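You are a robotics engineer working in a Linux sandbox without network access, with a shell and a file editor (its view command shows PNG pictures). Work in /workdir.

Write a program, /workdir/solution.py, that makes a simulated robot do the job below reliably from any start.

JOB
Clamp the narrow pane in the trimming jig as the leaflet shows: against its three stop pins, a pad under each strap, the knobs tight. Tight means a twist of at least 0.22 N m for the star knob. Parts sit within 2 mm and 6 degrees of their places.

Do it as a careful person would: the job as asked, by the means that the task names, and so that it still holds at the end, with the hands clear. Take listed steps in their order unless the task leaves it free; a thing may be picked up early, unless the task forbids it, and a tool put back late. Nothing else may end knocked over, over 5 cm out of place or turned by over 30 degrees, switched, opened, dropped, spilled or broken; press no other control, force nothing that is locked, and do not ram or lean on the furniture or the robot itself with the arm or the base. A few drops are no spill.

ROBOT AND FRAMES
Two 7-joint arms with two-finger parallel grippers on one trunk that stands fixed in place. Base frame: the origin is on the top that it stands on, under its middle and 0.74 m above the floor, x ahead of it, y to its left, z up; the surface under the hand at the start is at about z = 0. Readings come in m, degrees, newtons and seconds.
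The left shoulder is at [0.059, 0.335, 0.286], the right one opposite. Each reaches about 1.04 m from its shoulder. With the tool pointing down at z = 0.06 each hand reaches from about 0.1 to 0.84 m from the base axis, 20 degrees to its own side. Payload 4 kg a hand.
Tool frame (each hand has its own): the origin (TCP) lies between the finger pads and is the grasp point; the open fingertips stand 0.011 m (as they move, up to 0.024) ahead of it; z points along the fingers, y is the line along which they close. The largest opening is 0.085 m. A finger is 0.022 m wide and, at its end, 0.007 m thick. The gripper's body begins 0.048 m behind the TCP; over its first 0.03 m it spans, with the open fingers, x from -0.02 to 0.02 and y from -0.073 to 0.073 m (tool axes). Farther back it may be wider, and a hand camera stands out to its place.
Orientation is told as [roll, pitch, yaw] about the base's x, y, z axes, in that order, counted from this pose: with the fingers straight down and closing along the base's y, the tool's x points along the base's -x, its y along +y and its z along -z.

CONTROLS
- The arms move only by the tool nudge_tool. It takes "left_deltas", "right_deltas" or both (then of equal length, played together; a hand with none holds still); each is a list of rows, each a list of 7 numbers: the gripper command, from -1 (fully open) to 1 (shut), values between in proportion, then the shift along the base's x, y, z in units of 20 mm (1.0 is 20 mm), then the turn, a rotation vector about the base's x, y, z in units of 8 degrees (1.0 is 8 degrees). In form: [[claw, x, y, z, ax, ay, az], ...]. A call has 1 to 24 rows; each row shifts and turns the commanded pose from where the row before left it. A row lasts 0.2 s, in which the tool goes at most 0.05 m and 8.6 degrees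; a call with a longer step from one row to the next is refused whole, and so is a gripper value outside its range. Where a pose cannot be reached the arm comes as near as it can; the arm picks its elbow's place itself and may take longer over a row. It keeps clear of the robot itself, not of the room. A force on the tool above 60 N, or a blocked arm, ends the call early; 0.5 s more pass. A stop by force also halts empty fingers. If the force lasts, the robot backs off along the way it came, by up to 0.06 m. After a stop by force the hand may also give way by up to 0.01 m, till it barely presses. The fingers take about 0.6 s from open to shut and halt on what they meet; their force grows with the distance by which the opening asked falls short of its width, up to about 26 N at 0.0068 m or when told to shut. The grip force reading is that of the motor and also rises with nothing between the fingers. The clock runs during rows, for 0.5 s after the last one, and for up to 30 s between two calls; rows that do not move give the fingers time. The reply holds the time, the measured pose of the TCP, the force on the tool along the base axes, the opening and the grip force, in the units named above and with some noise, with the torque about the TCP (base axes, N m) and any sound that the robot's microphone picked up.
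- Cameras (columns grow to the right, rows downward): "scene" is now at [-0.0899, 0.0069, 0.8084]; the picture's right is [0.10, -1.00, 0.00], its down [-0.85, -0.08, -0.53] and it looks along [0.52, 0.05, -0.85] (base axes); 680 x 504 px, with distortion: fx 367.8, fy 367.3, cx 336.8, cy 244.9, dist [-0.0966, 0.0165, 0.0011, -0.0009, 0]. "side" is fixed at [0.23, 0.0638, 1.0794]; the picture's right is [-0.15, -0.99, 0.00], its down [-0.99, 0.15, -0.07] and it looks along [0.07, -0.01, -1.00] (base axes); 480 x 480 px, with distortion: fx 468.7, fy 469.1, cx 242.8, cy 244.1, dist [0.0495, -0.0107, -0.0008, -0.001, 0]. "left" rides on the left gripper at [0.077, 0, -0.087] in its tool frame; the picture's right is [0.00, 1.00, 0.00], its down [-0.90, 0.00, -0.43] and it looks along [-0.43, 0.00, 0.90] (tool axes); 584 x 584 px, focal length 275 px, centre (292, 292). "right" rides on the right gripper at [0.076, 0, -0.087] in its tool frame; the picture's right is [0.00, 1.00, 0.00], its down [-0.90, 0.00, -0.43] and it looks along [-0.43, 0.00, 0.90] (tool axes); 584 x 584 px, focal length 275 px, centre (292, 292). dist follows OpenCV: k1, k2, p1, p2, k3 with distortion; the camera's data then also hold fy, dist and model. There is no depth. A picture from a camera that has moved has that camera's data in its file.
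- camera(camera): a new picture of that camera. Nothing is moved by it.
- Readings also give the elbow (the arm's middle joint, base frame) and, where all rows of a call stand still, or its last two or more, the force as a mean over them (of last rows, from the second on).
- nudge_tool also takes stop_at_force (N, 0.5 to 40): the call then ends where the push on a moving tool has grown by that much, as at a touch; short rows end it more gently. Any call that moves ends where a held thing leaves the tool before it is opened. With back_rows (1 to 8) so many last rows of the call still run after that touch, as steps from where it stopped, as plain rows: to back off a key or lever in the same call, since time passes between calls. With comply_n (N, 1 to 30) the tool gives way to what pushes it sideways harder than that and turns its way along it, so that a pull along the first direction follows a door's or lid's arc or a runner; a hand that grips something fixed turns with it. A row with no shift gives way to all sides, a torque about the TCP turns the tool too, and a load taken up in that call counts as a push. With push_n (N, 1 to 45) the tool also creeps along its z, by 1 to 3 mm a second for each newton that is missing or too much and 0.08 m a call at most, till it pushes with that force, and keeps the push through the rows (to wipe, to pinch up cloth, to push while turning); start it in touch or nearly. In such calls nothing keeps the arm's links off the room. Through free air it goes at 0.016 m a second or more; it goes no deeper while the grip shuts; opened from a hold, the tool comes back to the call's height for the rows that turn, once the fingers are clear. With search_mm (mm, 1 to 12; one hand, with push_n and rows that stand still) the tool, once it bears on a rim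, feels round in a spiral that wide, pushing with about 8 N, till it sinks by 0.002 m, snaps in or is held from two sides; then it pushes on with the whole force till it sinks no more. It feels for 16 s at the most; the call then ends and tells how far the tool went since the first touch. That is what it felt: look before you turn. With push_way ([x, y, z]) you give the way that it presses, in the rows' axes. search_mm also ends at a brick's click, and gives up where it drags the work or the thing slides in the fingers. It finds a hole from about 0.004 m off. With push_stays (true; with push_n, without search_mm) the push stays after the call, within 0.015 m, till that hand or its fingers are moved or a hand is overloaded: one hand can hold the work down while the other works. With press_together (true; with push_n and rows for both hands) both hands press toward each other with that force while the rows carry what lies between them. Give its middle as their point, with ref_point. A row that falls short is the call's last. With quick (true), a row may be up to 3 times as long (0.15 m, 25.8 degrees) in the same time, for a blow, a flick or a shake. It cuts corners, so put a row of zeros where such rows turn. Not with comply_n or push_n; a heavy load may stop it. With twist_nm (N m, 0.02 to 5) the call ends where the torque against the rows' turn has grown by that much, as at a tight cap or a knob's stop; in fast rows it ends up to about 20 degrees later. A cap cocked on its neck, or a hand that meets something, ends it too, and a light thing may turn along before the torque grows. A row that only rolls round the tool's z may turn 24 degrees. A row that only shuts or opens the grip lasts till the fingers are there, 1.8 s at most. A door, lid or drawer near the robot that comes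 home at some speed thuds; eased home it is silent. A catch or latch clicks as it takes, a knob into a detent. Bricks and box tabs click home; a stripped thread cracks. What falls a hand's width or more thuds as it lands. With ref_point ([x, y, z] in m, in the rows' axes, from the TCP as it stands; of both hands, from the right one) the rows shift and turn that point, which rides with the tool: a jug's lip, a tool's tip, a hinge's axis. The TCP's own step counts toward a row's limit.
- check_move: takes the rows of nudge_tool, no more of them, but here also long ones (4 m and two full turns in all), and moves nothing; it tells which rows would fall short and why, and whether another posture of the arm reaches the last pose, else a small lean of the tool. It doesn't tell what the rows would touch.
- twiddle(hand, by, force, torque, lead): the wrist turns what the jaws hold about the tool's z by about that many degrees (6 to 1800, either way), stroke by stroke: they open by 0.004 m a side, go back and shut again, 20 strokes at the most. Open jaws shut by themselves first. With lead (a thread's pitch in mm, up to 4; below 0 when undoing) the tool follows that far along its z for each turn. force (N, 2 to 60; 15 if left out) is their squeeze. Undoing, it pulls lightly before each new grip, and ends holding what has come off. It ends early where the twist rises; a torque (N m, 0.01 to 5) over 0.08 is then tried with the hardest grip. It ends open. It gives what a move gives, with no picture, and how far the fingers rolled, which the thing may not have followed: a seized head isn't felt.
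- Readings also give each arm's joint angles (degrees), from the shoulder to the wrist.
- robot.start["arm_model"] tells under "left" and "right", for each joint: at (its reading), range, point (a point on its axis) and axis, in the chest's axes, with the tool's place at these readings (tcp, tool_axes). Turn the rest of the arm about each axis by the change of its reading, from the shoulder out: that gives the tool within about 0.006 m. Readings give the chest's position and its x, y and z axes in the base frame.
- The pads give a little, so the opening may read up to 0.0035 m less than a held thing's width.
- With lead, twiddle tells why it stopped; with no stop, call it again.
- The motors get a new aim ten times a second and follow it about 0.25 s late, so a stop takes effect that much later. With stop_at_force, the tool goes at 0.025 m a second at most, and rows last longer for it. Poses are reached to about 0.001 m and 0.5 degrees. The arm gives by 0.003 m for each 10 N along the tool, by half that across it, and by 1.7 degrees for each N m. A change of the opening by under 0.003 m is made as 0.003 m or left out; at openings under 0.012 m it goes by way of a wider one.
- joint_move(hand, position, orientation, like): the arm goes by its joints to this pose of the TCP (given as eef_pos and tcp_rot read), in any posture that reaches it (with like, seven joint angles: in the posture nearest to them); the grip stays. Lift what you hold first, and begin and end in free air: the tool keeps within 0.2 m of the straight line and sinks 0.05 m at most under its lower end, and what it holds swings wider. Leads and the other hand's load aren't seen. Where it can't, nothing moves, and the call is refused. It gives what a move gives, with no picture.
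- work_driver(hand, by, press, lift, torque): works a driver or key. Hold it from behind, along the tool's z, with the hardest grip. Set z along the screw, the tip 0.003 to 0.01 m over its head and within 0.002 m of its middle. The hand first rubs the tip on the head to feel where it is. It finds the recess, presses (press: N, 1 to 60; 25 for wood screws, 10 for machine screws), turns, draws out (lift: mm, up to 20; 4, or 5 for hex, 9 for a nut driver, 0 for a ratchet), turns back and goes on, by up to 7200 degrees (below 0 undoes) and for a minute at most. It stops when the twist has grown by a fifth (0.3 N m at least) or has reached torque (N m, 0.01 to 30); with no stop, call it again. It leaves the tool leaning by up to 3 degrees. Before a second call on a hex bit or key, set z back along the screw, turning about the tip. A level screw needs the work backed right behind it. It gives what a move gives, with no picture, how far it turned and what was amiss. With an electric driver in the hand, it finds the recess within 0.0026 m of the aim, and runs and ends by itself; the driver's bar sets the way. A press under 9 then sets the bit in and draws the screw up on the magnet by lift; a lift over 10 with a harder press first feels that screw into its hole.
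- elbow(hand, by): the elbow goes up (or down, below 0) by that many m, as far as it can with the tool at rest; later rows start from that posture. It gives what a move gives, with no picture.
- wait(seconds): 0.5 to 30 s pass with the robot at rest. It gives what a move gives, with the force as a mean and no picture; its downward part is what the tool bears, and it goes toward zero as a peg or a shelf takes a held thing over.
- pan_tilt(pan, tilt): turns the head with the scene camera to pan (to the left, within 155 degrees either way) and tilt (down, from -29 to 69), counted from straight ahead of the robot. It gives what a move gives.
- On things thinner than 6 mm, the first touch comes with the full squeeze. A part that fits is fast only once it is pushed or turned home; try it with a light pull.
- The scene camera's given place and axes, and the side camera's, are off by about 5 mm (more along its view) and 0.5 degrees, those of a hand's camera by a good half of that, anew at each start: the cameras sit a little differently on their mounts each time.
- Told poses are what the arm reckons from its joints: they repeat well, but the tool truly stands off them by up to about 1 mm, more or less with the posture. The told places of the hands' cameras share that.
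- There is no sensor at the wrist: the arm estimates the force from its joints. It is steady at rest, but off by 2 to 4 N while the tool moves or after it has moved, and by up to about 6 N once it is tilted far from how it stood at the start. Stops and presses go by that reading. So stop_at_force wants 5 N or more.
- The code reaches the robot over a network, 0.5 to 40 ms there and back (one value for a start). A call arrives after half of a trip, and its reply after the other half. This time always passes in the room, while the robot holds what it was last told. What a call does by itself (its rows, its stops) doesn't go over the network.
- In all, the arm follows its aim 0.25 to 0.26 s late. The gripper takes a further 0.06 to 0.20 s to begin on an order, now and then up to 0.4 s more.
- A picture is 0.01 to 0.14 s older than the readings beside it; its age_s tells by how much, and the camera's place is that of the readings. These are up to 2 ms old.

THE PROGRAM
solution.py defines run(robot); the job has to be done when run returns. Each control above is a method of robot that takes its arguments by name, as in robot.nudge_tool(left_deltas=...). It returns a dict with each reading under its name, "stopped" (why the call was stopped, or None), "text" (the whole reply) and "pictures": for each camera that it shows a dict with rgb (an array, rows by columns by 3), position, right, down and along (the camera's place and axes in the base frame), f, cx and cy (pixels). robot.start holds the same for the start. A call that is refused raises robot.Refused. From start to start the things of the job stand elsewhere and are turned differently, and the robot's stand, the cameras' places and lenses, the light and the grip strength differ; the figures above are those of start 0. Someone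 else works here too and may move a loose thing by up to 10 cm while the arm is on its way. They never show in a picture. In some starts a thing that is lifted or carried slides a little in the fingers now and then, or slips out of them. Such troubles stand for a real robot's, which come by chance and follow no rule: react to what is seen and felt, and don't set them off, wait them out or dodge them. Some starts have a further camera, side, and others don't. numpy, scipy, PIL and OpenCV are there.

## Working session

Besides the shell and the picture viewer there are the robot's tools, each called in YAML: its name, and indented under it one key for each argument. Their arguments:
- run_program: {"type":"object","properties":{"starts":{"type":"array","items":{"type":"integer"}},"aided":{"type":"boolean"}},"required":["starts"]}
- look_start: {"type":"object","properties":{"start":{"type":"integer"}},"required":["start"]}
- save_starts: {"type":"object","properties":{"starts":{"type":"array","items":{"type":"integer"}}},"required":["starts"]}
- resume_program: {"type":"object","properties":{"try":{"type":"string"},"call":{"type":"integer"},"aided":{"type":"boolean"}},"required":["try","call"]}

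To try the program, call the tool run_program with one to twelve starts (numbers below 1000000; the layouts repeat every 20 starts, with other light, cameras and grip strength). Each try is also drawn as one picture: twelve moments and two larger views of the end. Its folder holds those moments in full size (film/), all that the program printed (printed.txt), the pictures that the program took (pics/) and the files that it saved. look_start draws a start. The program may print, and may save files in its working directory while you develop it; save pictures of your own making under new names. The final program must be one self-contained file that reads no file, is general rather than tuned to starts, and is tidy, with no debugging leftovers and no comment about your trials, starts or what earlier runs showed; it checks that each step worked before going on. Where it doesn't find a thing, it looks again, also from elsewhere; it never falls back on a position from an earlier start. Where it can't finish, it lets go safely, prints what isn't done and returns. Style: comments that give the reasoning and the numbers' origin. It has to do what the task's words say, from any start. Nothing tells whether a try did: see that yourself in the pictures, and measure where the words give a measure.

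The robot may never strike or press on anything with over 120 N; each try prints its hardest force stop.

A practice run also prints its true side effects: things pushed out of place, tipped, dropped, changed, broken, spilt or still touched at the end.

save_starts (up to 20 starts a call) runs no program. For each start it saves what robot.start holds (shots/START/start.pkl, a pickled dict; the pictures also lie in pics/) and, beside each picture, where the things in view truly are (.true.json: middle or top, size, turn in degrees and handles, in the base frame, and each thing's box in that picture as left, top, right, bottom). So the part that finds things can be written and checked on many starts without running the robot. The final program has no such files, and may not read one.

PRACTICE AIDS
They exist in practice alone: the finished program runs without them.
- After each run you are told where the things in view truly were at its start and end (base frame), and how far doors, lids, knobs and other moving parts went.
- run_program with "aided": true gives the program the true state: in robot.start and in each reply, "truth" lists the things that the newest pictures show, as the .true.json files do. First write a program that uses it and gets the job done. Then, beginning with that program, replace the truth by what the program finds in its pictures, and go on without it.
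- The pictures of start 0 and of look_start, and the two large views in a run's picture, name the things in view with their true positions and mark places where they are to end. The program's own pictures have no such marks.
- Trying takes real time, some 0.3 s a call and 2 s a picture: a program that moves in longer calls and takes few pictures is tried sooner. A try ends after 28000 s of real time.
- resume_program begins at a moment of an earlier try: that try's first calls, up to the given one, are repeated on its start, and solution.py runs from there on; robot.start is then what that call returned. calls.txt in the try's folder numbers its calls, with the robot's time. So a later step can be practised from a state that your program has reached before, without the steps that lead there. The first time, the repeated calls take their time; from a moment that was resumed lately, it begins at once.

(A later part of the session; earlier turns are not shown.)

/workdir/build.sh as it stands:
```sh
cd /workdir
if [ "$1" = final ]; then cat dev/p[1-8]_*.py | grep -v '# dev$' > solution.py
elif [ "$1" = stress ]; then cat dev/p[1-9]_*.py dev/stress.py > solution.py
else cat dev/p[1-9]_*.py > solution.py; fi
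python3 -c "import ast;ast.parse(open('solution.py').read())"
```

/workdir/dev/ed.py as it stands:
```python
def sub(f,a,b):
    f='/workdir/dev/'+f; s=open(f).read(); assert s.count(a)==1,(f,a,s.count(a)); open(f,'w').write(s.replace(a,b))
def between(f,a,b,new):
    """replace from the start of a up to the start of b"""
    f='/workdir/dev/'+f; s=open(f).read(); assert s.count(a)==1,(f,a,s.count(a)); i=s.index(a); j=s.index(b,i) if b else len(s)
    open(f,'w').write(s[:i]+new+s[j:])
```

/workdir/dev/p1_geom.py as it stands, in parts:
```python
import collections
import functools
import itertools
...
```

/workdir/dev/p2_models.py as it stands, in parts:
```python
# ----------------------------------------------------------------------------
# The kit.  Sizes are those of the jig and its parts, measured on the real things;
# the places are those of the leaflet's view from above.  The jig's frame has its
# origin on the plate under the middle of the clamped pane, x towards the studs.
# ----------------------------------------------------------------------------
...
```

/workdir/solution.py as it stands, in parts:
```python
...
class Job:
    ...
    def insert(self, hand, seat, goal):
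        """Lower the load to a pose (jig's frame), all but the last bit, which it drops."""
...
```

```bash
cd /workdir; cat dev/p3_view.py
```

```text
# ----------------------------------------------------------------------------
# Seeing.  Colour says roughly where a part is; its edges then say exactly.
# ----------------------------------------------------------------------------
class View:
    """A picture with the pose of its camera and the solids that stand in its way."""

    def __init__(self, picture, blockers=()):
        self.rgb = np.asarray(picture["rgb"])[:, :, :3].astype(np.float32)
        self.frame = pose(1000 * np.array(picture["position"]))
        self.frame[:3, :3] = Rotation.from_matrix(
            np.array([picture["right"], picture["down"], picture["along"]], float).T).as_matrix()
        self.focal = np.array([picture["f"], picture.get("fy", picture["f"])], float)
        self.centre = np.array([picture["cx"], picture["cy"]], float) - 0.5
        self.dist = np.array(picture.get("dist", np.zeros(5)), float)
        self.blockers = list(blockers)
        self.smooth = cv2.GaussianBlur(self.rgb, (0, 0), 0.7)
        self._maps = {}

    @property
    def eye(self):
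        return self.frame[:3, 3]

    def pixels(self, local):
        """Pixels of points given in the camera's frame."""
        xy = local[..., :2] / np.maximum(local[..., 2:], 1e-3)
        if self.dist.any():
            k1, k2, p1, p2, k3 = self.dist[:5]
            x, y = np.clip(xy[..., 0], -1.5, 1.5), np.clip(xy[..., 1], -1.5, 1.5)
            r2 = x * x + y * y
            gain = 1 + r2 * (k1 + r2 * (k2 + r2 * k3))
            xy = np.stack([x * gain + 2 * p1 * x * y + p2 * (r2 + 2 * x * x),
                           y * gain + 2 * p2 * x * y + p1 * (r2 + 2 * y * y)], -1)
        return np.clip(xy * self.focal + self.centre, -9999, 9999)

    def project(self, points):
        return self.pixels(apply(inv(self.frame), points))

    def on_plane(self, uv, z):
        """Where the sight lines of pixels meet the level plane at height z."""
        lens = np.array([[self.focal[0], 0, self.centre[0]], [0, self.focal[1], self.centre[1]], [0, 0, 1]])
        xy = cv2.undistortPoints(np.array(uv, float).reshape(-1, 1, 2), lens, self.dist).reshape(-1, 2)
        ways = np.c_[xy, np.ones(len(xy))] @ self.frame[:3, :3].T
        return self.eye + ways * ((z - self.eye[2]) / np.minimum(ways[:, 2], -1e-3))[:, None]

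    def inside(self, uv, margin=3):
        return ((uv >= margin) & (uv < np.array(self.rgb.shape[1::-1]) - 1 - margin)).all(-1)

    def sees(self, points, others=()):
        ok = self.inside(self.project(points))
        for solid in self.blockers:
            ok &= ~solid.hides(points, self.eye, 0.3)
        for solid in others:
            ok &= ~solid.hides(points, self.eye, -0.3)
        return ok

    def colours(self, uv):
        uv = np.asarray(uv, np.float32)
        grid = uv.reshape(len(uv), -1, 2)
        out = cv2.remap(self.smooth, grid[..., 0], grid[..., 1], cv2.INTER_LINEAR, borderMode=cv2.BORDER_REPLICATE)
        return out.reshape(*uv.shape[:-1], 3)

    def covered(self, solids):
        """The pixels that solids cover."""
        mask = np.zeros(self.rgb.shape[:2], np.uint8)
        for solid in solids:
            local = apply(inv(self.frame), solid.wire)
            if (local[:, 2] > 5).sum() > 2:
                cv2.fillConvexPoly(mask, cv2.convexHull(self.pixels(local[local[:, 2] > 5]).round().astype(np.int32)), 1)
        return mask > 0

    def sample(self, image, points, outside):
        """The image's values where points fall."""
        uv = self.project(points)
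        ok = self.inside(uv, 0)
        at = np.where(ok[..., None], uv + 0.5, 0).astype(int)
        return np.where(ok, image[at[..., 1], at[..., 0]], outside)

    def tints(self):
        """Each pixel's colour relative to the wood (see Kind), and the wood's pixels."""
        log = np.log(self.smooth + 8)
        a, b, light = log[..., 0] - log[..., 1], log[..., 1] - log[..., 2], log[..., 1]
        wood = (a > 0.08) & (a < 0.45) & (b > 0.15) & (b < 0.55) & (light > 3.8)
        for width in (0.1, 0.06):
            if wood.sum() > 500:
                a, b = a - np.median(a[wood]), b - np.median(b[wood])
                wood = (np.abs(a) < width) & (np.abs(b) < width)
        # The light falls off across the bench, so brightness is judged against the wood nearby.
        level = np.median(light[wood]) if wood.any() else np.median(light)
        share, total = (cv2.GaussianBlur(cv2.resize(image.astype(np.float32), None, fx=0.25, fy=0.25,
                                                    interpolation=cv2.INTER_AREA), (0, 0), 7)
                        for image in (wood, wood * (light - level)))
        return a, b, light - level - cv2.resize(total / (share + 0.01), light.shape[::-1]), wood

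    def edge_maps(self, blur):
        """For twelve directions, how surely (0 to 1) an edge runs across each pixel."""
        if blur not in self._maps:
            image = np.log(cv2.GaussianBlur(self.rgb, (0, 0), 1.0) + DARK)
            gx, gy = (cv2.Sobel(image, cv2.CV_32F, a, b, scale=0.125) for a, b in ((1, 0), (0, 1)))
            xx, xy, yy = (gx * gx).mean(2), (gx * gy).mean(2), (gy * gy).mean(2)
            maps = []
            for a in np.arange(12) * np.pi / 12:
                c, s = np.float32(np.cos(a)), np.float32(np.sin(a))
                across = c * c * xx + 2 * c * s * xy + s * s * yy
                strength = np.maximum(across - 3 * (xx + yy - across), 0)
                sure = strength / (strength + FAINT ** 2)
                maps.append(cv2.GaussianBlur(sure, (0, 0), blur) if blur else sure)
            self._maps[blur] = np.array(maps, np.float16)
        return self._maps[blur]


DARK = 25.0    # grey levels added before taking ratios, so that grain in the dark isn't an edge
FAINT = 0.025  # relative change per pixel at which an edge is half believed; grain gives about 0.008


class Trace:
    """The visible edge points of a shape in a view, each matched to an edge of the picture."""

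    def __init__(self, view, shape, T, others=()):
        self.view, self.shape = view, shape
        eye = apply(inv(T), view.eye)
        points, ways, facing = shape.edges(eye)
        keep = np.flatnonzero(facing)
        for solid in shape.solids:
            keep = keep[~solid.hides(points[keep], eye, -0.3)]
        self.possible = shape.rows[keep, 12].sum()
        self.keep = keep[view.sees(apply(T, points[keep]), others)]
        self.points, self.ways, self.weight = points[self.keep], ways[self.keep], shape.rows[self.keep, 12]
        self.uv = view.project(apply(T, self.points))
        self.run = unit(view.project(apply(T, self.points + 0.1 * self.ways)) - self.uv)
        self.normal = self.run[:, ::-1] * (1, -1)

    def match(self, reach):
        """Pick the likeliest edge along each normal, within about reach pixels."""
        self.offset, self.trust = np.zeros((2, len(self.keep)))
        if len(self.keep):
            steps = np.arange(-2 * int(2 * reach + 2), 2 * int(2 * reach + 2) + 1) * 0.5
            line = self.uv[:, None] + steps[:, None] * self.normal[:, None]
            profile = sum(self.view.colours(line + k * self.run[:, None]) for k in (-1.2, 0, 1.2)) / 3
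            slope = np.sqrt(((profile[:, 2:] - profile[:, :-2]) ** 2).mean(2))
            before, at, after = slope[:, :-2], slope[:, 1:-1], slope[:, 2:]
            strength = at / (profile[:, 2:-2].mean(2) + DARK)
            sure = strength ** 2 / (strength ** 2 + FAINT ** 2) * ((at >= before) & (at > after))
            where = steps[2:-2] + 0.25 * (after - before) / np.maximum(2 * at - before - after, 1e-6) * (sure > 0)
            best = (sure * strength ** 0.3 * np.exp(-0.5 * (where / reach) ** 2)).argmax(1)
            rows = np.arange(len(best))
            self.offset, self.trust = where[rows, best], sure[rows, best]
        self.found = self.uv + self.offset[:, None] * self.normal
        return self

    def misfit(self, camera_from_shape, points=None):
        local = apply(camera_from_shape, self.points if points is None else points)
        return ((self.view.pixels(local) - self.found) * self.normal).sum(1)

    def agreement(self):
        """The weight of the points that lie on an edge of the picture."""
        return float((self.weight * self.trust * np.exp(-0.5 * (self.offset / 0.8) ** 2)).sum())


def robust_step(misfit, weight, x, spread, scale):
    """Gauss-Newton on misfit(x) (pixels) with Cauchy weights; spread is the prior's width about 0."""
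    base = misfit(x)
    jacobian = np.stack([(misfit(x + 1e-3 * e) - base) / 1e-3 for e in np.eye(len(x))], 1)
    prior = np.diag(1 / np.asarray(spread, float) ** 2)
    step = np.zeros(len(x))
    for _ in range(4):
        w = weight / (1 + ((base + jacobian @ step) / scale) ** 2)
        step = -np.linalg.solve(jacobian.T @ (jacobian * w[:, None]) + prior, jacobian.T @ (w * base) + prior @ x)
    return x + step


LEVEL = (10, 10, 0, 0, 0, 20)  # how a part that lies on a known level may differ from a guess


def fit(views, shape, T, spread=LEVEL, frame=None, others=(), reaches=(3, 2, 1.2, 1)):
    """Move a shape till its edges lie on those of the pictures.  spread is how far it
    may well go along and about the axes of frame (the base's axes at the shape, if left
    out).  Returns the pose and the share of its visible edges that the pictures confirm."""
    frame = pose(T[:3, 3]) if frame is None else frame
    start, x = inv(frame) @ T, np.zeros(6)

    def at(x):
        return frame @ pose(x[:3], x[3:]) @ start

    for reach in reaches:
        traces = [Trace(view, shape, at(x), others).match(reach) for view in views]
        cameras = [inv(view.frame) for view in views]
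        x = robust_step(lambda x: np.concatenate([t.misfit(c @ at(x)) for t, c in zip(traces, cameras)]),
                        np.concatenate([t.weight * t.trust for t in traces]), x,
                        np.maximum(spread, 1e-4), reach / 2)
    traces = [Trace(view, shape, at(x), others).match(1) for view in views]
    # A shape that is mostly hidden isn't confirmed by the little that shows.
    return at(x), min(t.agreement() / max(t.weight.sum(), 0.4 * t.possible, 1) * shape.likeness(t.view, at(x), others)
                      for t in traces)


def best_move(view, shape, T, moves, others=(), blur=1.5):
    """Of many small moves (4x4, in the base frame), the pose whose edges suit the picture best."""
    trace = Trace(view, shape, T, others)
    some = slice(None, None, len(trace.keep) // 120 + 1)
    if len(trace.keep) < 8:
        return T, 0.0
    to_camera = inv(view.frame) @ np.asarray(moves) @ T
    uv, ahead = (view.pixels(np.einsum("mij,nj->mni", to_camera[:, :3, :3], points[some]) + to_camera[:, None, :3, 3])
                 for points in (trace.points, trace.points + 0.1 * trace.ways))
    way = np.round(np.arctan2(uv[..., 0] - ahead[..., 0], ahead[..., 1] - uv[..., 1]) * 12 / np.pi).astype(int) % 12
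    ok = view.inside(uv, 0)
    at = np.where(ok[..., None], uv + 0.5, 0).astype(int)
    scores = (view.edge_maps(blur)[way, at[..., 1], at[..., 0]] * ok) @ trace.weight[some] / trace.weight[some].sum()
    return moves[scores.argmax()] @ T, float(scores.max())


def plane_moves(frame, xs, ys, turns):
    """Shifts along a frame's x and y with turns about its z, each given as (how far, in what steps)."""
    x, y, turn = (v.ravel() for v in np.meshgrid(
        *(np.linspace(-far, far, 2 * int(np.ceil(far / step)) + 1) for far, step in (xs, ys, turns))))
    moves = np.tile(np.eye(4), (len(x), 1, 1))
    moves[:, :3, :3], moves[:, 0, 3], moves[:, 1, 3] = axis_turns(turn, "z"), x, y
    return frame @ moves @ inv(frame)


def best_patches(view, mask, places, yaws, inner, outer, apart, least, ground=False):
    """Ground frames where the inner points fall on the mask (0 to 1) and the outer ones
    on wood or other ground, best first and at least apart from each other."""
    if not len(places):
        return []
    a, b, light, _ = view.tints
    bare = (a + b > -0.2) & (a < 0.15) & (light < 0.2) | ground
    beside = np.where(mask > 0, mask, np.where(bare, 0, 0.7))
    scores = []
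    for yaw in yaws:
        turn = flat(0, 0, 0, yaw)
        hit, miss = (view.sample(image, places[:, None] + apply(turn, points), 0.4).mean(1)
                     for image, points in ((mask, inner), (beside, outer)))
        scores.append(hit - miss)
    best, yaw = np.max(scores, 0), np.asarray(yaws)[np.argmax(scores, 0)]
    found = []
    while best.max() > least and len(found) < 8:
        top = best.argmax()
        # Small round things score alike over a few places; the middle of those is meant.
        near = np.linalg.norm(places - places[top], axis=1)
        alike = (near < 0.5 * apart) & (best > best[top] - 0.03)
        found.append((flat(*places[alike].mean(0), yaw[top]), best[top]))
        best[near < apart] = -1
    return found


def patch(half, z, margin):
    """Points within a level rectangle, and round it at a margin."""
    counts = np.clip(np.round(half / 4), 3, 9).astype(int)
    inner = corners(*(np.linspace(-1, 1, n) * max(h - 3, 0.7 * h) for h, n in zip(half, counts)), (z,))
    outer = corners(*(np.linspace(-1, 1, n + 1) * (h + margin) for h, n in zip(half, counts)), (z,))
    return inner, outer[(np.abs(outer[:, :2]) > half + margin - 0.01).any(1)]


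def bench_places(step):
    """The part of the bench that the arms can reach."""
    return np.stack(np.meshgrid(np.arange(0.0, 760, step), np.arange(-850.0, 850, step), [0.0]), -1).reshape(-1, 3)


def find_jig(view):
    """The jig is the one large grey patch with wood all round it; its edges tell front from back."""
    a, b, light, wood = view.tints
    mask = np.where(view.covered(view.blockers), 0.4, (a + b < -0.3) & (light < 0.3))
    places = bench_places(8)
    places = places[view.sample(mask, places, 0) > 0.5]
    best = None, 0.0
    for ground, _ in best_patches(view, mask, places, np.arange(-90, 90, 6), *patch(np.array([85, 125]), PLATE, 14), 100, 0.5)[:2]:
        for yaw in (0, 180):
            T = ground @ flat(0, 0, 0, yaw) @ flat(-10, 0, PLATE)
            T, _ = best_move(view, JIG, T, plane_moves(T, (15, 2.5), (15, 2.5), (6, 1.5)))
            best = max(best, fit([view], JIG, T, (10, 10, 5, 0, 0, 10)), key=lambda found: found[1])
    return best[0] if best[1] > 0.4 else None


def find_leaflet(view):
    """The leaflet is the white sheet that rises from the wood behind the work."""
    a, b, light, wood = view.tints
    hidden = view.covered(view.blockers)
    mask = np.where(hidden, 0.4, np.where(wood, 0.0, np.where((light > 0.1) & (a + b < -0.2), 1.0, 0.6)))
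    slope = np.array([0.5, 0, 0.866])
    along = np.linspace(-200, 200, 13)
    inner = np.array([y * EY + 10 * slope for y in along] + [y * EY + s * slope for y in (-200, 200) for s in range(30, 200, 25)])
    outer = np.array([y * EY - 14 * EX for y in along] + [y * EY + s * slope for y in (-228, 228) for s in range(10, 130, 20)])
    places = bench_places(8)
    places = places[(places[:, 0] > 300) & (view.sample(mask, places + 10 * slope, 0) > 0.9)]
    for T, _ in best_patches(view, mask, places, np.arange(-40, 41, 2.5), inner, outer, 400, 0.4)[:1]:
        T, _ = best_move(view, LEAFLET, T, plane_moves(T, (12, 3), (18, 3), (3, 1)))
        return fit([view], LEAFLET, T)[0]
    return None


def find_clutter(view, known):
    """Solids round the blue things (tape roll, tape measure) that share the bench."""
    a, b, light, _ = view.tints
    blue = ((b < -0.65) & ~view.covered(view.blockers + known)).astype(np.uint8)
    count, _, stats, centres = cv2.connectedComponentsWithStats(cv2.dilate(blue, np.ones((5, 5), np.uint8)))
    spots = [view.on_plane(centres[k], 25)[0] for k in range(1, count) if stats[k, cv2.CC_STAT_AREA] > 60]
    return [Solid(np.vstack([ring(62, z, spot, 12) for z in (0, 70)]), 10.0) for spot in spots if 250 < spot[0] < 900]


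def bare_plate(view, top):
    """Which of the pixels of the plate's top show nothing on it.  It is bluer than a strap by 0.1
    or more, and keeps its hue within 0.03; the pane is green, with a darker frame and glints."""
    a, b, light, _ = view.tints
    if not top.any():
        return top
    return top & (np.abs(a - np.median(a[top])) + np.abs(b - np.median(b[top])) < 0.055) & (np.abs(light) < 0.5)


class Thing:
    """A part where it was last seen, how well its edges and its colour fitted, and from how far.
    One that leans on others is askew; rest is then the nearest way of lying."""

    def __init__(self, kind, rest, T, quality, distance, askew=False):
        self.kind, self.rest, self.T, self.quality, self.distance = kind, rest, T, quality, distance
        self.askew, self.score = askew, 0.0
        self.doubt = 0.0  # for a strap, the sum of the signs that it lies the other way up

    @property
    def ground(self):
        return self.T @ inv(self.rest.T)

    @property
    def middle(self):
        return apply(self.ground, (0, 0, self.rest.height))

    @property
    def solids(self):
        return self.kind.shape.placed(self.T)

    def refit(self, views, others, up=0.0):
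        """Fit it to more pictures, within its way of lying, and up to so far above or below."""
        spread = (5, 5, 5, 5, 5, 5) if self.askew else (5, 5, up, 0, 0, 10 * bool(self.rest.period))
        self.T, self.quality = fit(views, self.kind.shape, self.T, spread, pose(self.middle), others)


def turned_over(strap, views, others):
    """A strap as it would lie the other way up, and how much better that suits its nose in some
    close pictures: mostly by 0.2 to 0.5 either way, but by nothing from straight over the tip."""
    def likeness(thing):
        traces = [Trace(view, NOSE, thing.T, others).match(1) for view in views]
        seen = sum(trace.weight.sum() for trace in traces)
        return sum(trace.agreement() for trace in traces) / seen if seen > 0.4 * sum(trace.possible for trace in traces) else np.nan

    T = strap.T @ pose((0, 0, 11.9), (180, 0, 0))
    turned = Thing(STRAP, STRAP.nearest_rest(T), T, 0.0, 0.0, strap.askew)
    turned.refit(views, others, 0.5)
    print("      nose", round(likeness(strap), 2), round(likeness(turned), 2))  # dev
    return turned, np.nan_to_num(likeness(turned) - likeness(strap))


def on_sight_line(view, point, z):
    return view.eye + (point - view.eye) * (z - view.eye[2]) / (point[2] - view.eye[2])


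def patch_moves(ground, rest, step):
    """The moves to try about a patch of colour.  Shadows and the fingers shift it, most of all along a long part."""
    xs, ys = ((max(5, half / 3), step) for half in rest.half)
    return plane_moves(ground, xs, ys, (9 * bool(rest.period), np.degrees(step / rest.half.max())))


def start_yaws(kind, rest, yaw, step):
    """The patch of an oblong part tells its direction, but for half a turn."""
    return yaw + np.arange(0, rest.period, 180) if kind.rests[0].period >= 180 else np.arange(0, rest.period or 1, step)


def fit_lying(view, kind, rest, middle, yaw, others, floor):
    """Fit a part, lying in one way, whose coloured bulk is seen towards the point middle."""
    middle = on_sight_line(view, middle, floor + rest.height)
    distance = norm(middle - view.eye)
    step = max(0.8, 1.2 * distance / view.focal[0])  # about a pixel
    grounds = [flat(*middle[:2], floor, turn) for turn in start_yaws(kind, rest, yaw, 18)]
    tries = sorted((best_move(view, kind.shape, ground @ rest.T, patch_moves(ground, rest, step), others, 1.0)
                    for ground in grounds), key=lambda found: -found[1])
    spread = (10, 10, 0, 0, 0, 20 * bool(rest.period))
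    fits = [fit([view], kind.shape, T, spread, pose(middle), others, (2, 1.2, 1)) for T, _ in tries[:2 + len(tries) // 5]]
    thing = Thing(kind, rest, *max(fits, key=lambda found: found[1]), distance)
    if any(solid.gap(thing.middle) < -5 for solid in others):
        thing.quality = 0.0  # it has only borrowed the edges of what it lies inside
    return thing


TILTS = np.vstack([np.zeros(3), ring(14, 0, count=6), ring(30, 0, count=12)[1::2]])


def fit_askew(view, kind, middle, yaw, others):
    """The fits of a part that may lean on others: in any attitude, at any height on the sight line."""
    middle = on_sight_line(view, middle, 30)
    distance, tries = norm(middle - view.eye), []
    lifts = np.array([pose(on_sight_line(view, middle, z) - middle) for z in (15, 30, 45, 60)])
    for rest in kind.rests:
        for turn in start_yaws(kind, rest, yaw, 24):
            frame = flat(*middle, turn)
            moves = (lifts[:, None] @ patch_moves(frame, rest, (2.5 + rest.half.max() / 30) * distance / view.focal[0])).reshape(-1, 4, 4)
            tries += [best_move(view, kind.shape, frame @ pose(turn=tilt) @ raised(rest.T, -rest.height), moves, blur=2.0) for tilt in TILTS]
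    things = []
    for T, _ in sorted(tries, key=lambda found: -found[1])[:14]:
        for reaches in ((5, 3, 2), (2, 1.2, 1)):
            T, quality = fit([view], kind.shape, T, (15,) * 6, pose(on_sight_line(view, middle, T[2, 3])), others, reaches)
        if not kind.rests[0].period:  # a round part is spun like one that lies on its side
            T = T @ flat(0, 0, 0, heading(-T[2]))
        thing = Thing(kind, kind.nearest_rest(T), T, quality, distance, True)
        # It can neither float nor sink into anything; one picture tells the height within some 5 mm.
        if abs(min(clearance(thing.solids, others, 9), *(solid.low[2] for solid in thing.solids))) < 6:
            things.append(thing)
    return things


def seen_before(view, middle, earlier):
    """Of some things, the one that was seen from near by on the sight line to a point, if any was."""
    gaps = {old: norm(on_sight_line(view, middle, old.middle[2]) - old.middle) - old.rest.half.max() / 2
            for old in earlier if old.distance < 300}
    return min((old for old in gaps if gaps[old] < 10), key=gaps.get, default=None)


def find_parts(view, kind, taken, ground, bare, others, floors, earlier, askew):
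    """The parts of a kind that a picture shows.  The pixels in taken are accounted for, those in
    ground show something that a part may lie on, and those in bare show that none does; others
    are the solids of all else, floors(kind, rest, point) gives the heights on which a part may
    lie there, and earlier are the parts as known so far.  With askew, a part that fits poorly is
    also tried leaning on others."""
    a, b, light, wood = view.tints
    seen = kind.tint(a, b, light) & ~bare
    bench = np.zeros(wood.shape, np.uint8)
    solid_wood = cv2.findNonZero(cv2.erode(wood.astype(np.uint8), np.ones((7, 7), np.uint8)) | ground)
    if solid_wood is not None:
        cv2.fillConvexPoly(bench, cv2.convexHull(solid_wood), 1)
    mask = np.where(taken, 0.4, seen).astype(np.float32) * bench
    upright = kind.rests[0]
    places = bench_places(3 if upright.half.max() < 30 else 5)
    places = places[np.linalg.norm((places - view.eye)[:, :2], axis=1) < 1.25 * view.eye[2]]
    near = cv2.dilate((seen & ~taken).astype(np.uint8), np.ones((5, 5), np.uint8)) & bench
    places = places[view.sample(near, places + upright.height * EZ, 0) > 0]
    # What shows against the jig or the block is looked for at their height, on the same sight line.
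    sights = view.eye - places - upright.height * EZ
    places += sights * (PLATE / sights[:, 2] * view.sample(ground, places + upright.height * EZ, 0))[:, None]
    yaws = np.arange(0, 180, 7.5 if upright.half.max() > 30 else 15) if upright.period >= 180 else [0]
    things = []
    for place, score in best_patches(view, mask, places, yaws, *patch(upright.half, upright.height, 8),
                                     1.6 * upright.half.min(), 0.3 if askew else 0.45, ground):
        middle, yaw = apply(place, upright.height * EZ), heading(place[:, 0])
        if any(view.sample(view.covered(thing.solids), middle, False) for thing in things if thing.quality > 0.6):
            continue
        # It most likely lies as it did before, or else upright.
        old = seen_before(view, middle, earlier)
        options, likely = [], old.rest if old else upright
        if old and old.askew:
            options.append(Thing(kind, likely, old.T, 0.0, norm(old.middle - view.eye), True))
            options[0].refit([view], others)
        for rest in sorted(kind.rests, key=lambda rest: rest is not likely):
            options += [fit_lying(view, kind, rest, middle, yaw, others, floor) for floor in floors(kind, rest, middle)]
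            # Other ways of lying are tried only where the likely one fits poorly.
            if max(thing.quality for thing in options) > 0.8:
                break
        else:
            if askew and min(solid.gap(middle) for solid in others) < norm(upright.half) + 12:
                options += fit_askew(view, kind, middle, yaw, others)
        best = max(options, key=lambda thing: thing.quality + 0.08 * (thing.rest is likely) - 0.1 * thing.askew)
        best.score = score
        things.append(best)
    return things
```

```bash
cd /workdir; cat dev/p4_arm.py dev/p9_dev.py dev/summ.py
```

```text
# ----------------------------------------------------------------------------
# The arm's posture.  The robot finds the exact joint angles itself; this model
# (a ball shoulder, an elbow, a ball wrist) only chooses among postures and
# foresees the way between two of them.
# ----------------------------------------------------------------------------
LINK = 54.0  # the links' radius


def ball_angles(R, flipped):
    """The turns about z, y and z that make up rotations; there are two such sets."""
    angles = np.degrees(np.c_[np.arctan2(R[:, 1, 2], R[:, 0, 2]), np.arccos(np.clip(R[:, 2, 2], -1, 1)),
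                              np.arctan2(R[:, 2, 1], -R[:, 2, 0])])
    return wrap(angles * (1, -1, 1) + (180, 0, 180)) if flipped else angles


class Arm:
    def __init__(self, model, chest):
        # With all joints at zero the arm stands straight up, its axes along z and y in turn.
        T, points, axes = np.eye(4), [], []
        for point, axis, angle in zip(1000 * np.array(model["point"]), np.array(model["axis"]), model["at"]):
            points.append(apply(T, point) + chest)
            axes.append(T[:3, :3] @ axis)
            T = T @ pose(point) @ pose(turn=-angle * unit(axis)) @ pose(-point)
        tcp = apply(T, 1000 * np.array(model["tcp"])) + chest
        self.shoulder = (points[1] + points[5]) / 2 * (1, 1, 0) + points[1] * EZ
        self.upper, self.fore, self.hand = np.diff([points[1][2], points[3][2], points[5][2], tcp[2]])
        self.signs = np.sign([axis[1] + axis[2] for axis in axes])
        self.tool = (T[:3, :3] @ np.array(model["tool_axes"]).T).round()
        self.low, self.high = np.array(model["range"], float).T
        self.outward = np.sign(self.shoulder[1])
        self.column = rod(self.shoulder * (1, 1, 0), self.shoulder, LINK)

    def chain(self, joints):
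        """Elbows, wrists and tool poses for rows of joint angles."""
        angles = np.atleast_2d(joints) * self.signs
        frames = list(itertools.accumulate((axis_turns(angles[:, k], "zy"[k % 2]) for k in range(7)), np.matmul))
        elbow = self.shoulder + self.upper * frames[2][:, :, 2]
        wrist = elbow + self.fore * frames[3][:, :, 2]
        tools = np.tile(np.eye(4), (len(angles), 1, 1))
        tools[:, :3, :3], tools[:, :3, 3] = frames[6] @ self.tool, wrist + self.hand * frames[6][:, :, 2]
        return elbow, wrist, tools

    def solve(self, T, swings, flipped=False):
        """Joint angles for a tool pose, with the elbow swung outward from straight up by swings."""
        reach = T[:3, 3] - self.hand * T[:3, 2] - self.shoulder
        way, far = unit(reach), norm(reach)
        cos = np.clip((self.upper ** 2 + far ** 2 - self.fore ** 2) / (2 * self.upper * far), -1, 1)
        up = unit(EZ - way[2] * way)
        swings = np.radians(swings)[:, None]
        upper = cos * way + np.sqrt(1 - cos ** 2 + 1e-9) * (np.cos(swings) * up + np.sin(swings) * self.outward * np.cross(up, way))
        fore = unit(reach - self.upper * upper)
        hinge = unit(np.cross(upper, fore))
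        R = np.stack([np.cross(hinge, upper), hinge, upper], -1)
        bend = np.degrees(np.arccos(np.clip((upper * fore).sum(1), -1, 1)))
        rest = (R @ axis_turns(bend, "y")).transpose(0, 2, 1) @ T[:3, :3] @ self.tool.T
        return np.c_[ball_angles(R, flipped), bend, ball_angles(rest, False)] * self.signs

    def strain(self, joints):
        """How awkward postures are: near a joint's end, stretched, twisted, or with two
        axes nearly in line, where a small move of the tool needs a large one of the joints."""
        joints = np.atleast_2d(joints)
        room = np.minimum(joints - self.low, self.high - joints)
        room[:, 3] = np.minimum(self.high[3] - joints[:, 3] + 3, joints[:, 3] - 14)
        cost = (np.maximum(1 - room / 30, 0) ** 2 * 4).sum(1)
        cost += (np.maximum(1 - np.abs(joints[:, [1, 5]]) / 25, 0) ** 2 * (1.5, 3)).sum(1)
        cost += (np.maximum(np.abs(joints[:, [2, 4]]) - 75, 0) ** 2).sum(1) / 900
        return np.where(room.min(1) < 6, np.inf, cost)

    def links(self, joints):
        """Solids round the column under the shoulder, the upper arm and the forearm."""
        (elbow,), (wrist,), _ = self.chain(joints)
        return [self.column, rod(self.shoulder, elbow, LINK), rod(elbow, wrist, LINK)]



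# ---- development only ----
import pickle, time
_run = run
_print = print
_out = []
def print(*a):
    line = ' '.join(map(str, a)); _out.append(line)
    if line.startswith(('Trouble', 'Not done', 'The pane', 'real')): _print(line[:90])
class Recorder:
    def __init__(s, robot):
        s.r, s.start, s.Refused, s.log, s.last, s.n = robot, robot.start, robot.Refused, [], dict(robot.start), 0
        s.trail = []
    def __getattr__(s, name):
        def call(**kw):
            s.n += 1
            r = getattr(s.r, name)(**kw)
            s.last.update(r)
            if name != 'camera': s.trail.append((s.n, name, {k: (np.round(np.sum(v, 0), 2).tolist() if k.endswith('deltas') else v) for k, v in kw.items()}, r['text'][:900]))
            if name == 'camera' and 'truth' in r: s.last['truth_of'] = r['truth']
            if name == 'camera':
                s.log.append(dict(n=s.n, cam=kw['camera'], read={k: v for k, v in s.last.items() if k not in ('pictures', 'text', 'arm_model')}))
                print('      [pic %d call %d]' % (len(s.log) - 1, s.n))
            return r
        return call
def run(robot):
    np.set_printoptions(suppress=True, linewidth=200)
    rec = Recorder(robot); t0 = time.time(); c0 = time.process_time()
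    try: _run(rec)
    finally:
        pickle.dump(dict(log=rec.log, arm_model=robot.start.get('arm_model')), open('log.pkl', 'wb'))
        open('trail.txt', 'w').write(''.join('## %d %s %s\n%s\n' % t for t in rec.trail))
        open('dev.txt', 'w').write('\n'.join(_out) + '\n')
        print('real %.0f cpu %.0f' % (time.time() - t0, time.process_time() - c0))
import re,glob,sys
for f in sorted(glob.glob('runs/%s_start*/dev.txt'%sys.argv[1])):
    s=open(f).read(); tr=open(f.replace('dev.txt','trail.txt')).read()
    g=max(map(float,re.findall(r'grip_force: ([\d.]+)',tr)))
    tw=[(('ASK' if 'asked' in a else re.search(r'[\d.]+(?= N m)',a)[0] if 'N m' in a else '-')+':'+b.split('.')[0]) for a,b in re.findall(r"twiddle \{'stopped': (.*?), 't'.*?rolled': ([\d.]+)",s)]
    tw=[t for t in tw if t!='-:864']
    pre,post=s[:s.index('twiddle')] if 'twiddle' in s else s, s[s.rindex('twiddle'):] if 'twiddle' in s else ''
    out=[]
    for n in ('left pad','right pad','pane'):
        a=re.findall(r'judge %s \[(.*?)\] \S+ \S+ off ([\d.]+)'%n,pre); b=re.findall(r'judge %s \[(.*?)\] \S+ \S+ off ([\d.]+)'%n,post)
        f2=lambda m:'(%s)'%','.join(m[0].split()[:2])
        out.append('%s->%s %s'%(f2(a[-1]) if a else '',f2(b[-1]) if b else '',b[-1][1] if b else ''))
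    print(f.split('/')[1],'grip',g,' '.join(tw),'|',' | '.join(out),'| reputs',len(re.findall('NOT GOOD',s)), '|', re.findall(r'== None t=(\d+)',s))
```

```bash
cd /workdir; python3 - <<'E'
import sys
sys.path.insert(0,'dev')
from ed import *
sub('p1_geom.py','''import collections
import functools''','''"""Clamp the narrow pane in the trimming jig, in the leaflet's order: three stop pins,
the pane against them, two pads, two straps, two star knobs.

The head's camera finds the jig and the parts roughly.  A hand's camera, calibrated on
the jig, then fits each part's edges before it is gripped, while it is carried and once
it is in place.  What the pictures show is kept as a model of the bench, and the next
step is always chosen from that, so a part that was moved, has slid or has fallen is
simply looked for and fetched again.
"""
import collections
import functools''')
sub('p2_models.py','''# The kit.  Sizes are those of the jig and its parts, measured on the real things;
# the places are those of the leaflet's view from above.  The jig's frame has its
''','''# The kit.  Sizes are those of the jig and its parts, as close pictures give them;
# the places are those of the leaflet's view from above.  The jig's frame has its
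''')
E
sh build.sh; python3 -c "
import solution" ; wc solution.py
```

```text
  2266  15611 120785 solution.py
```

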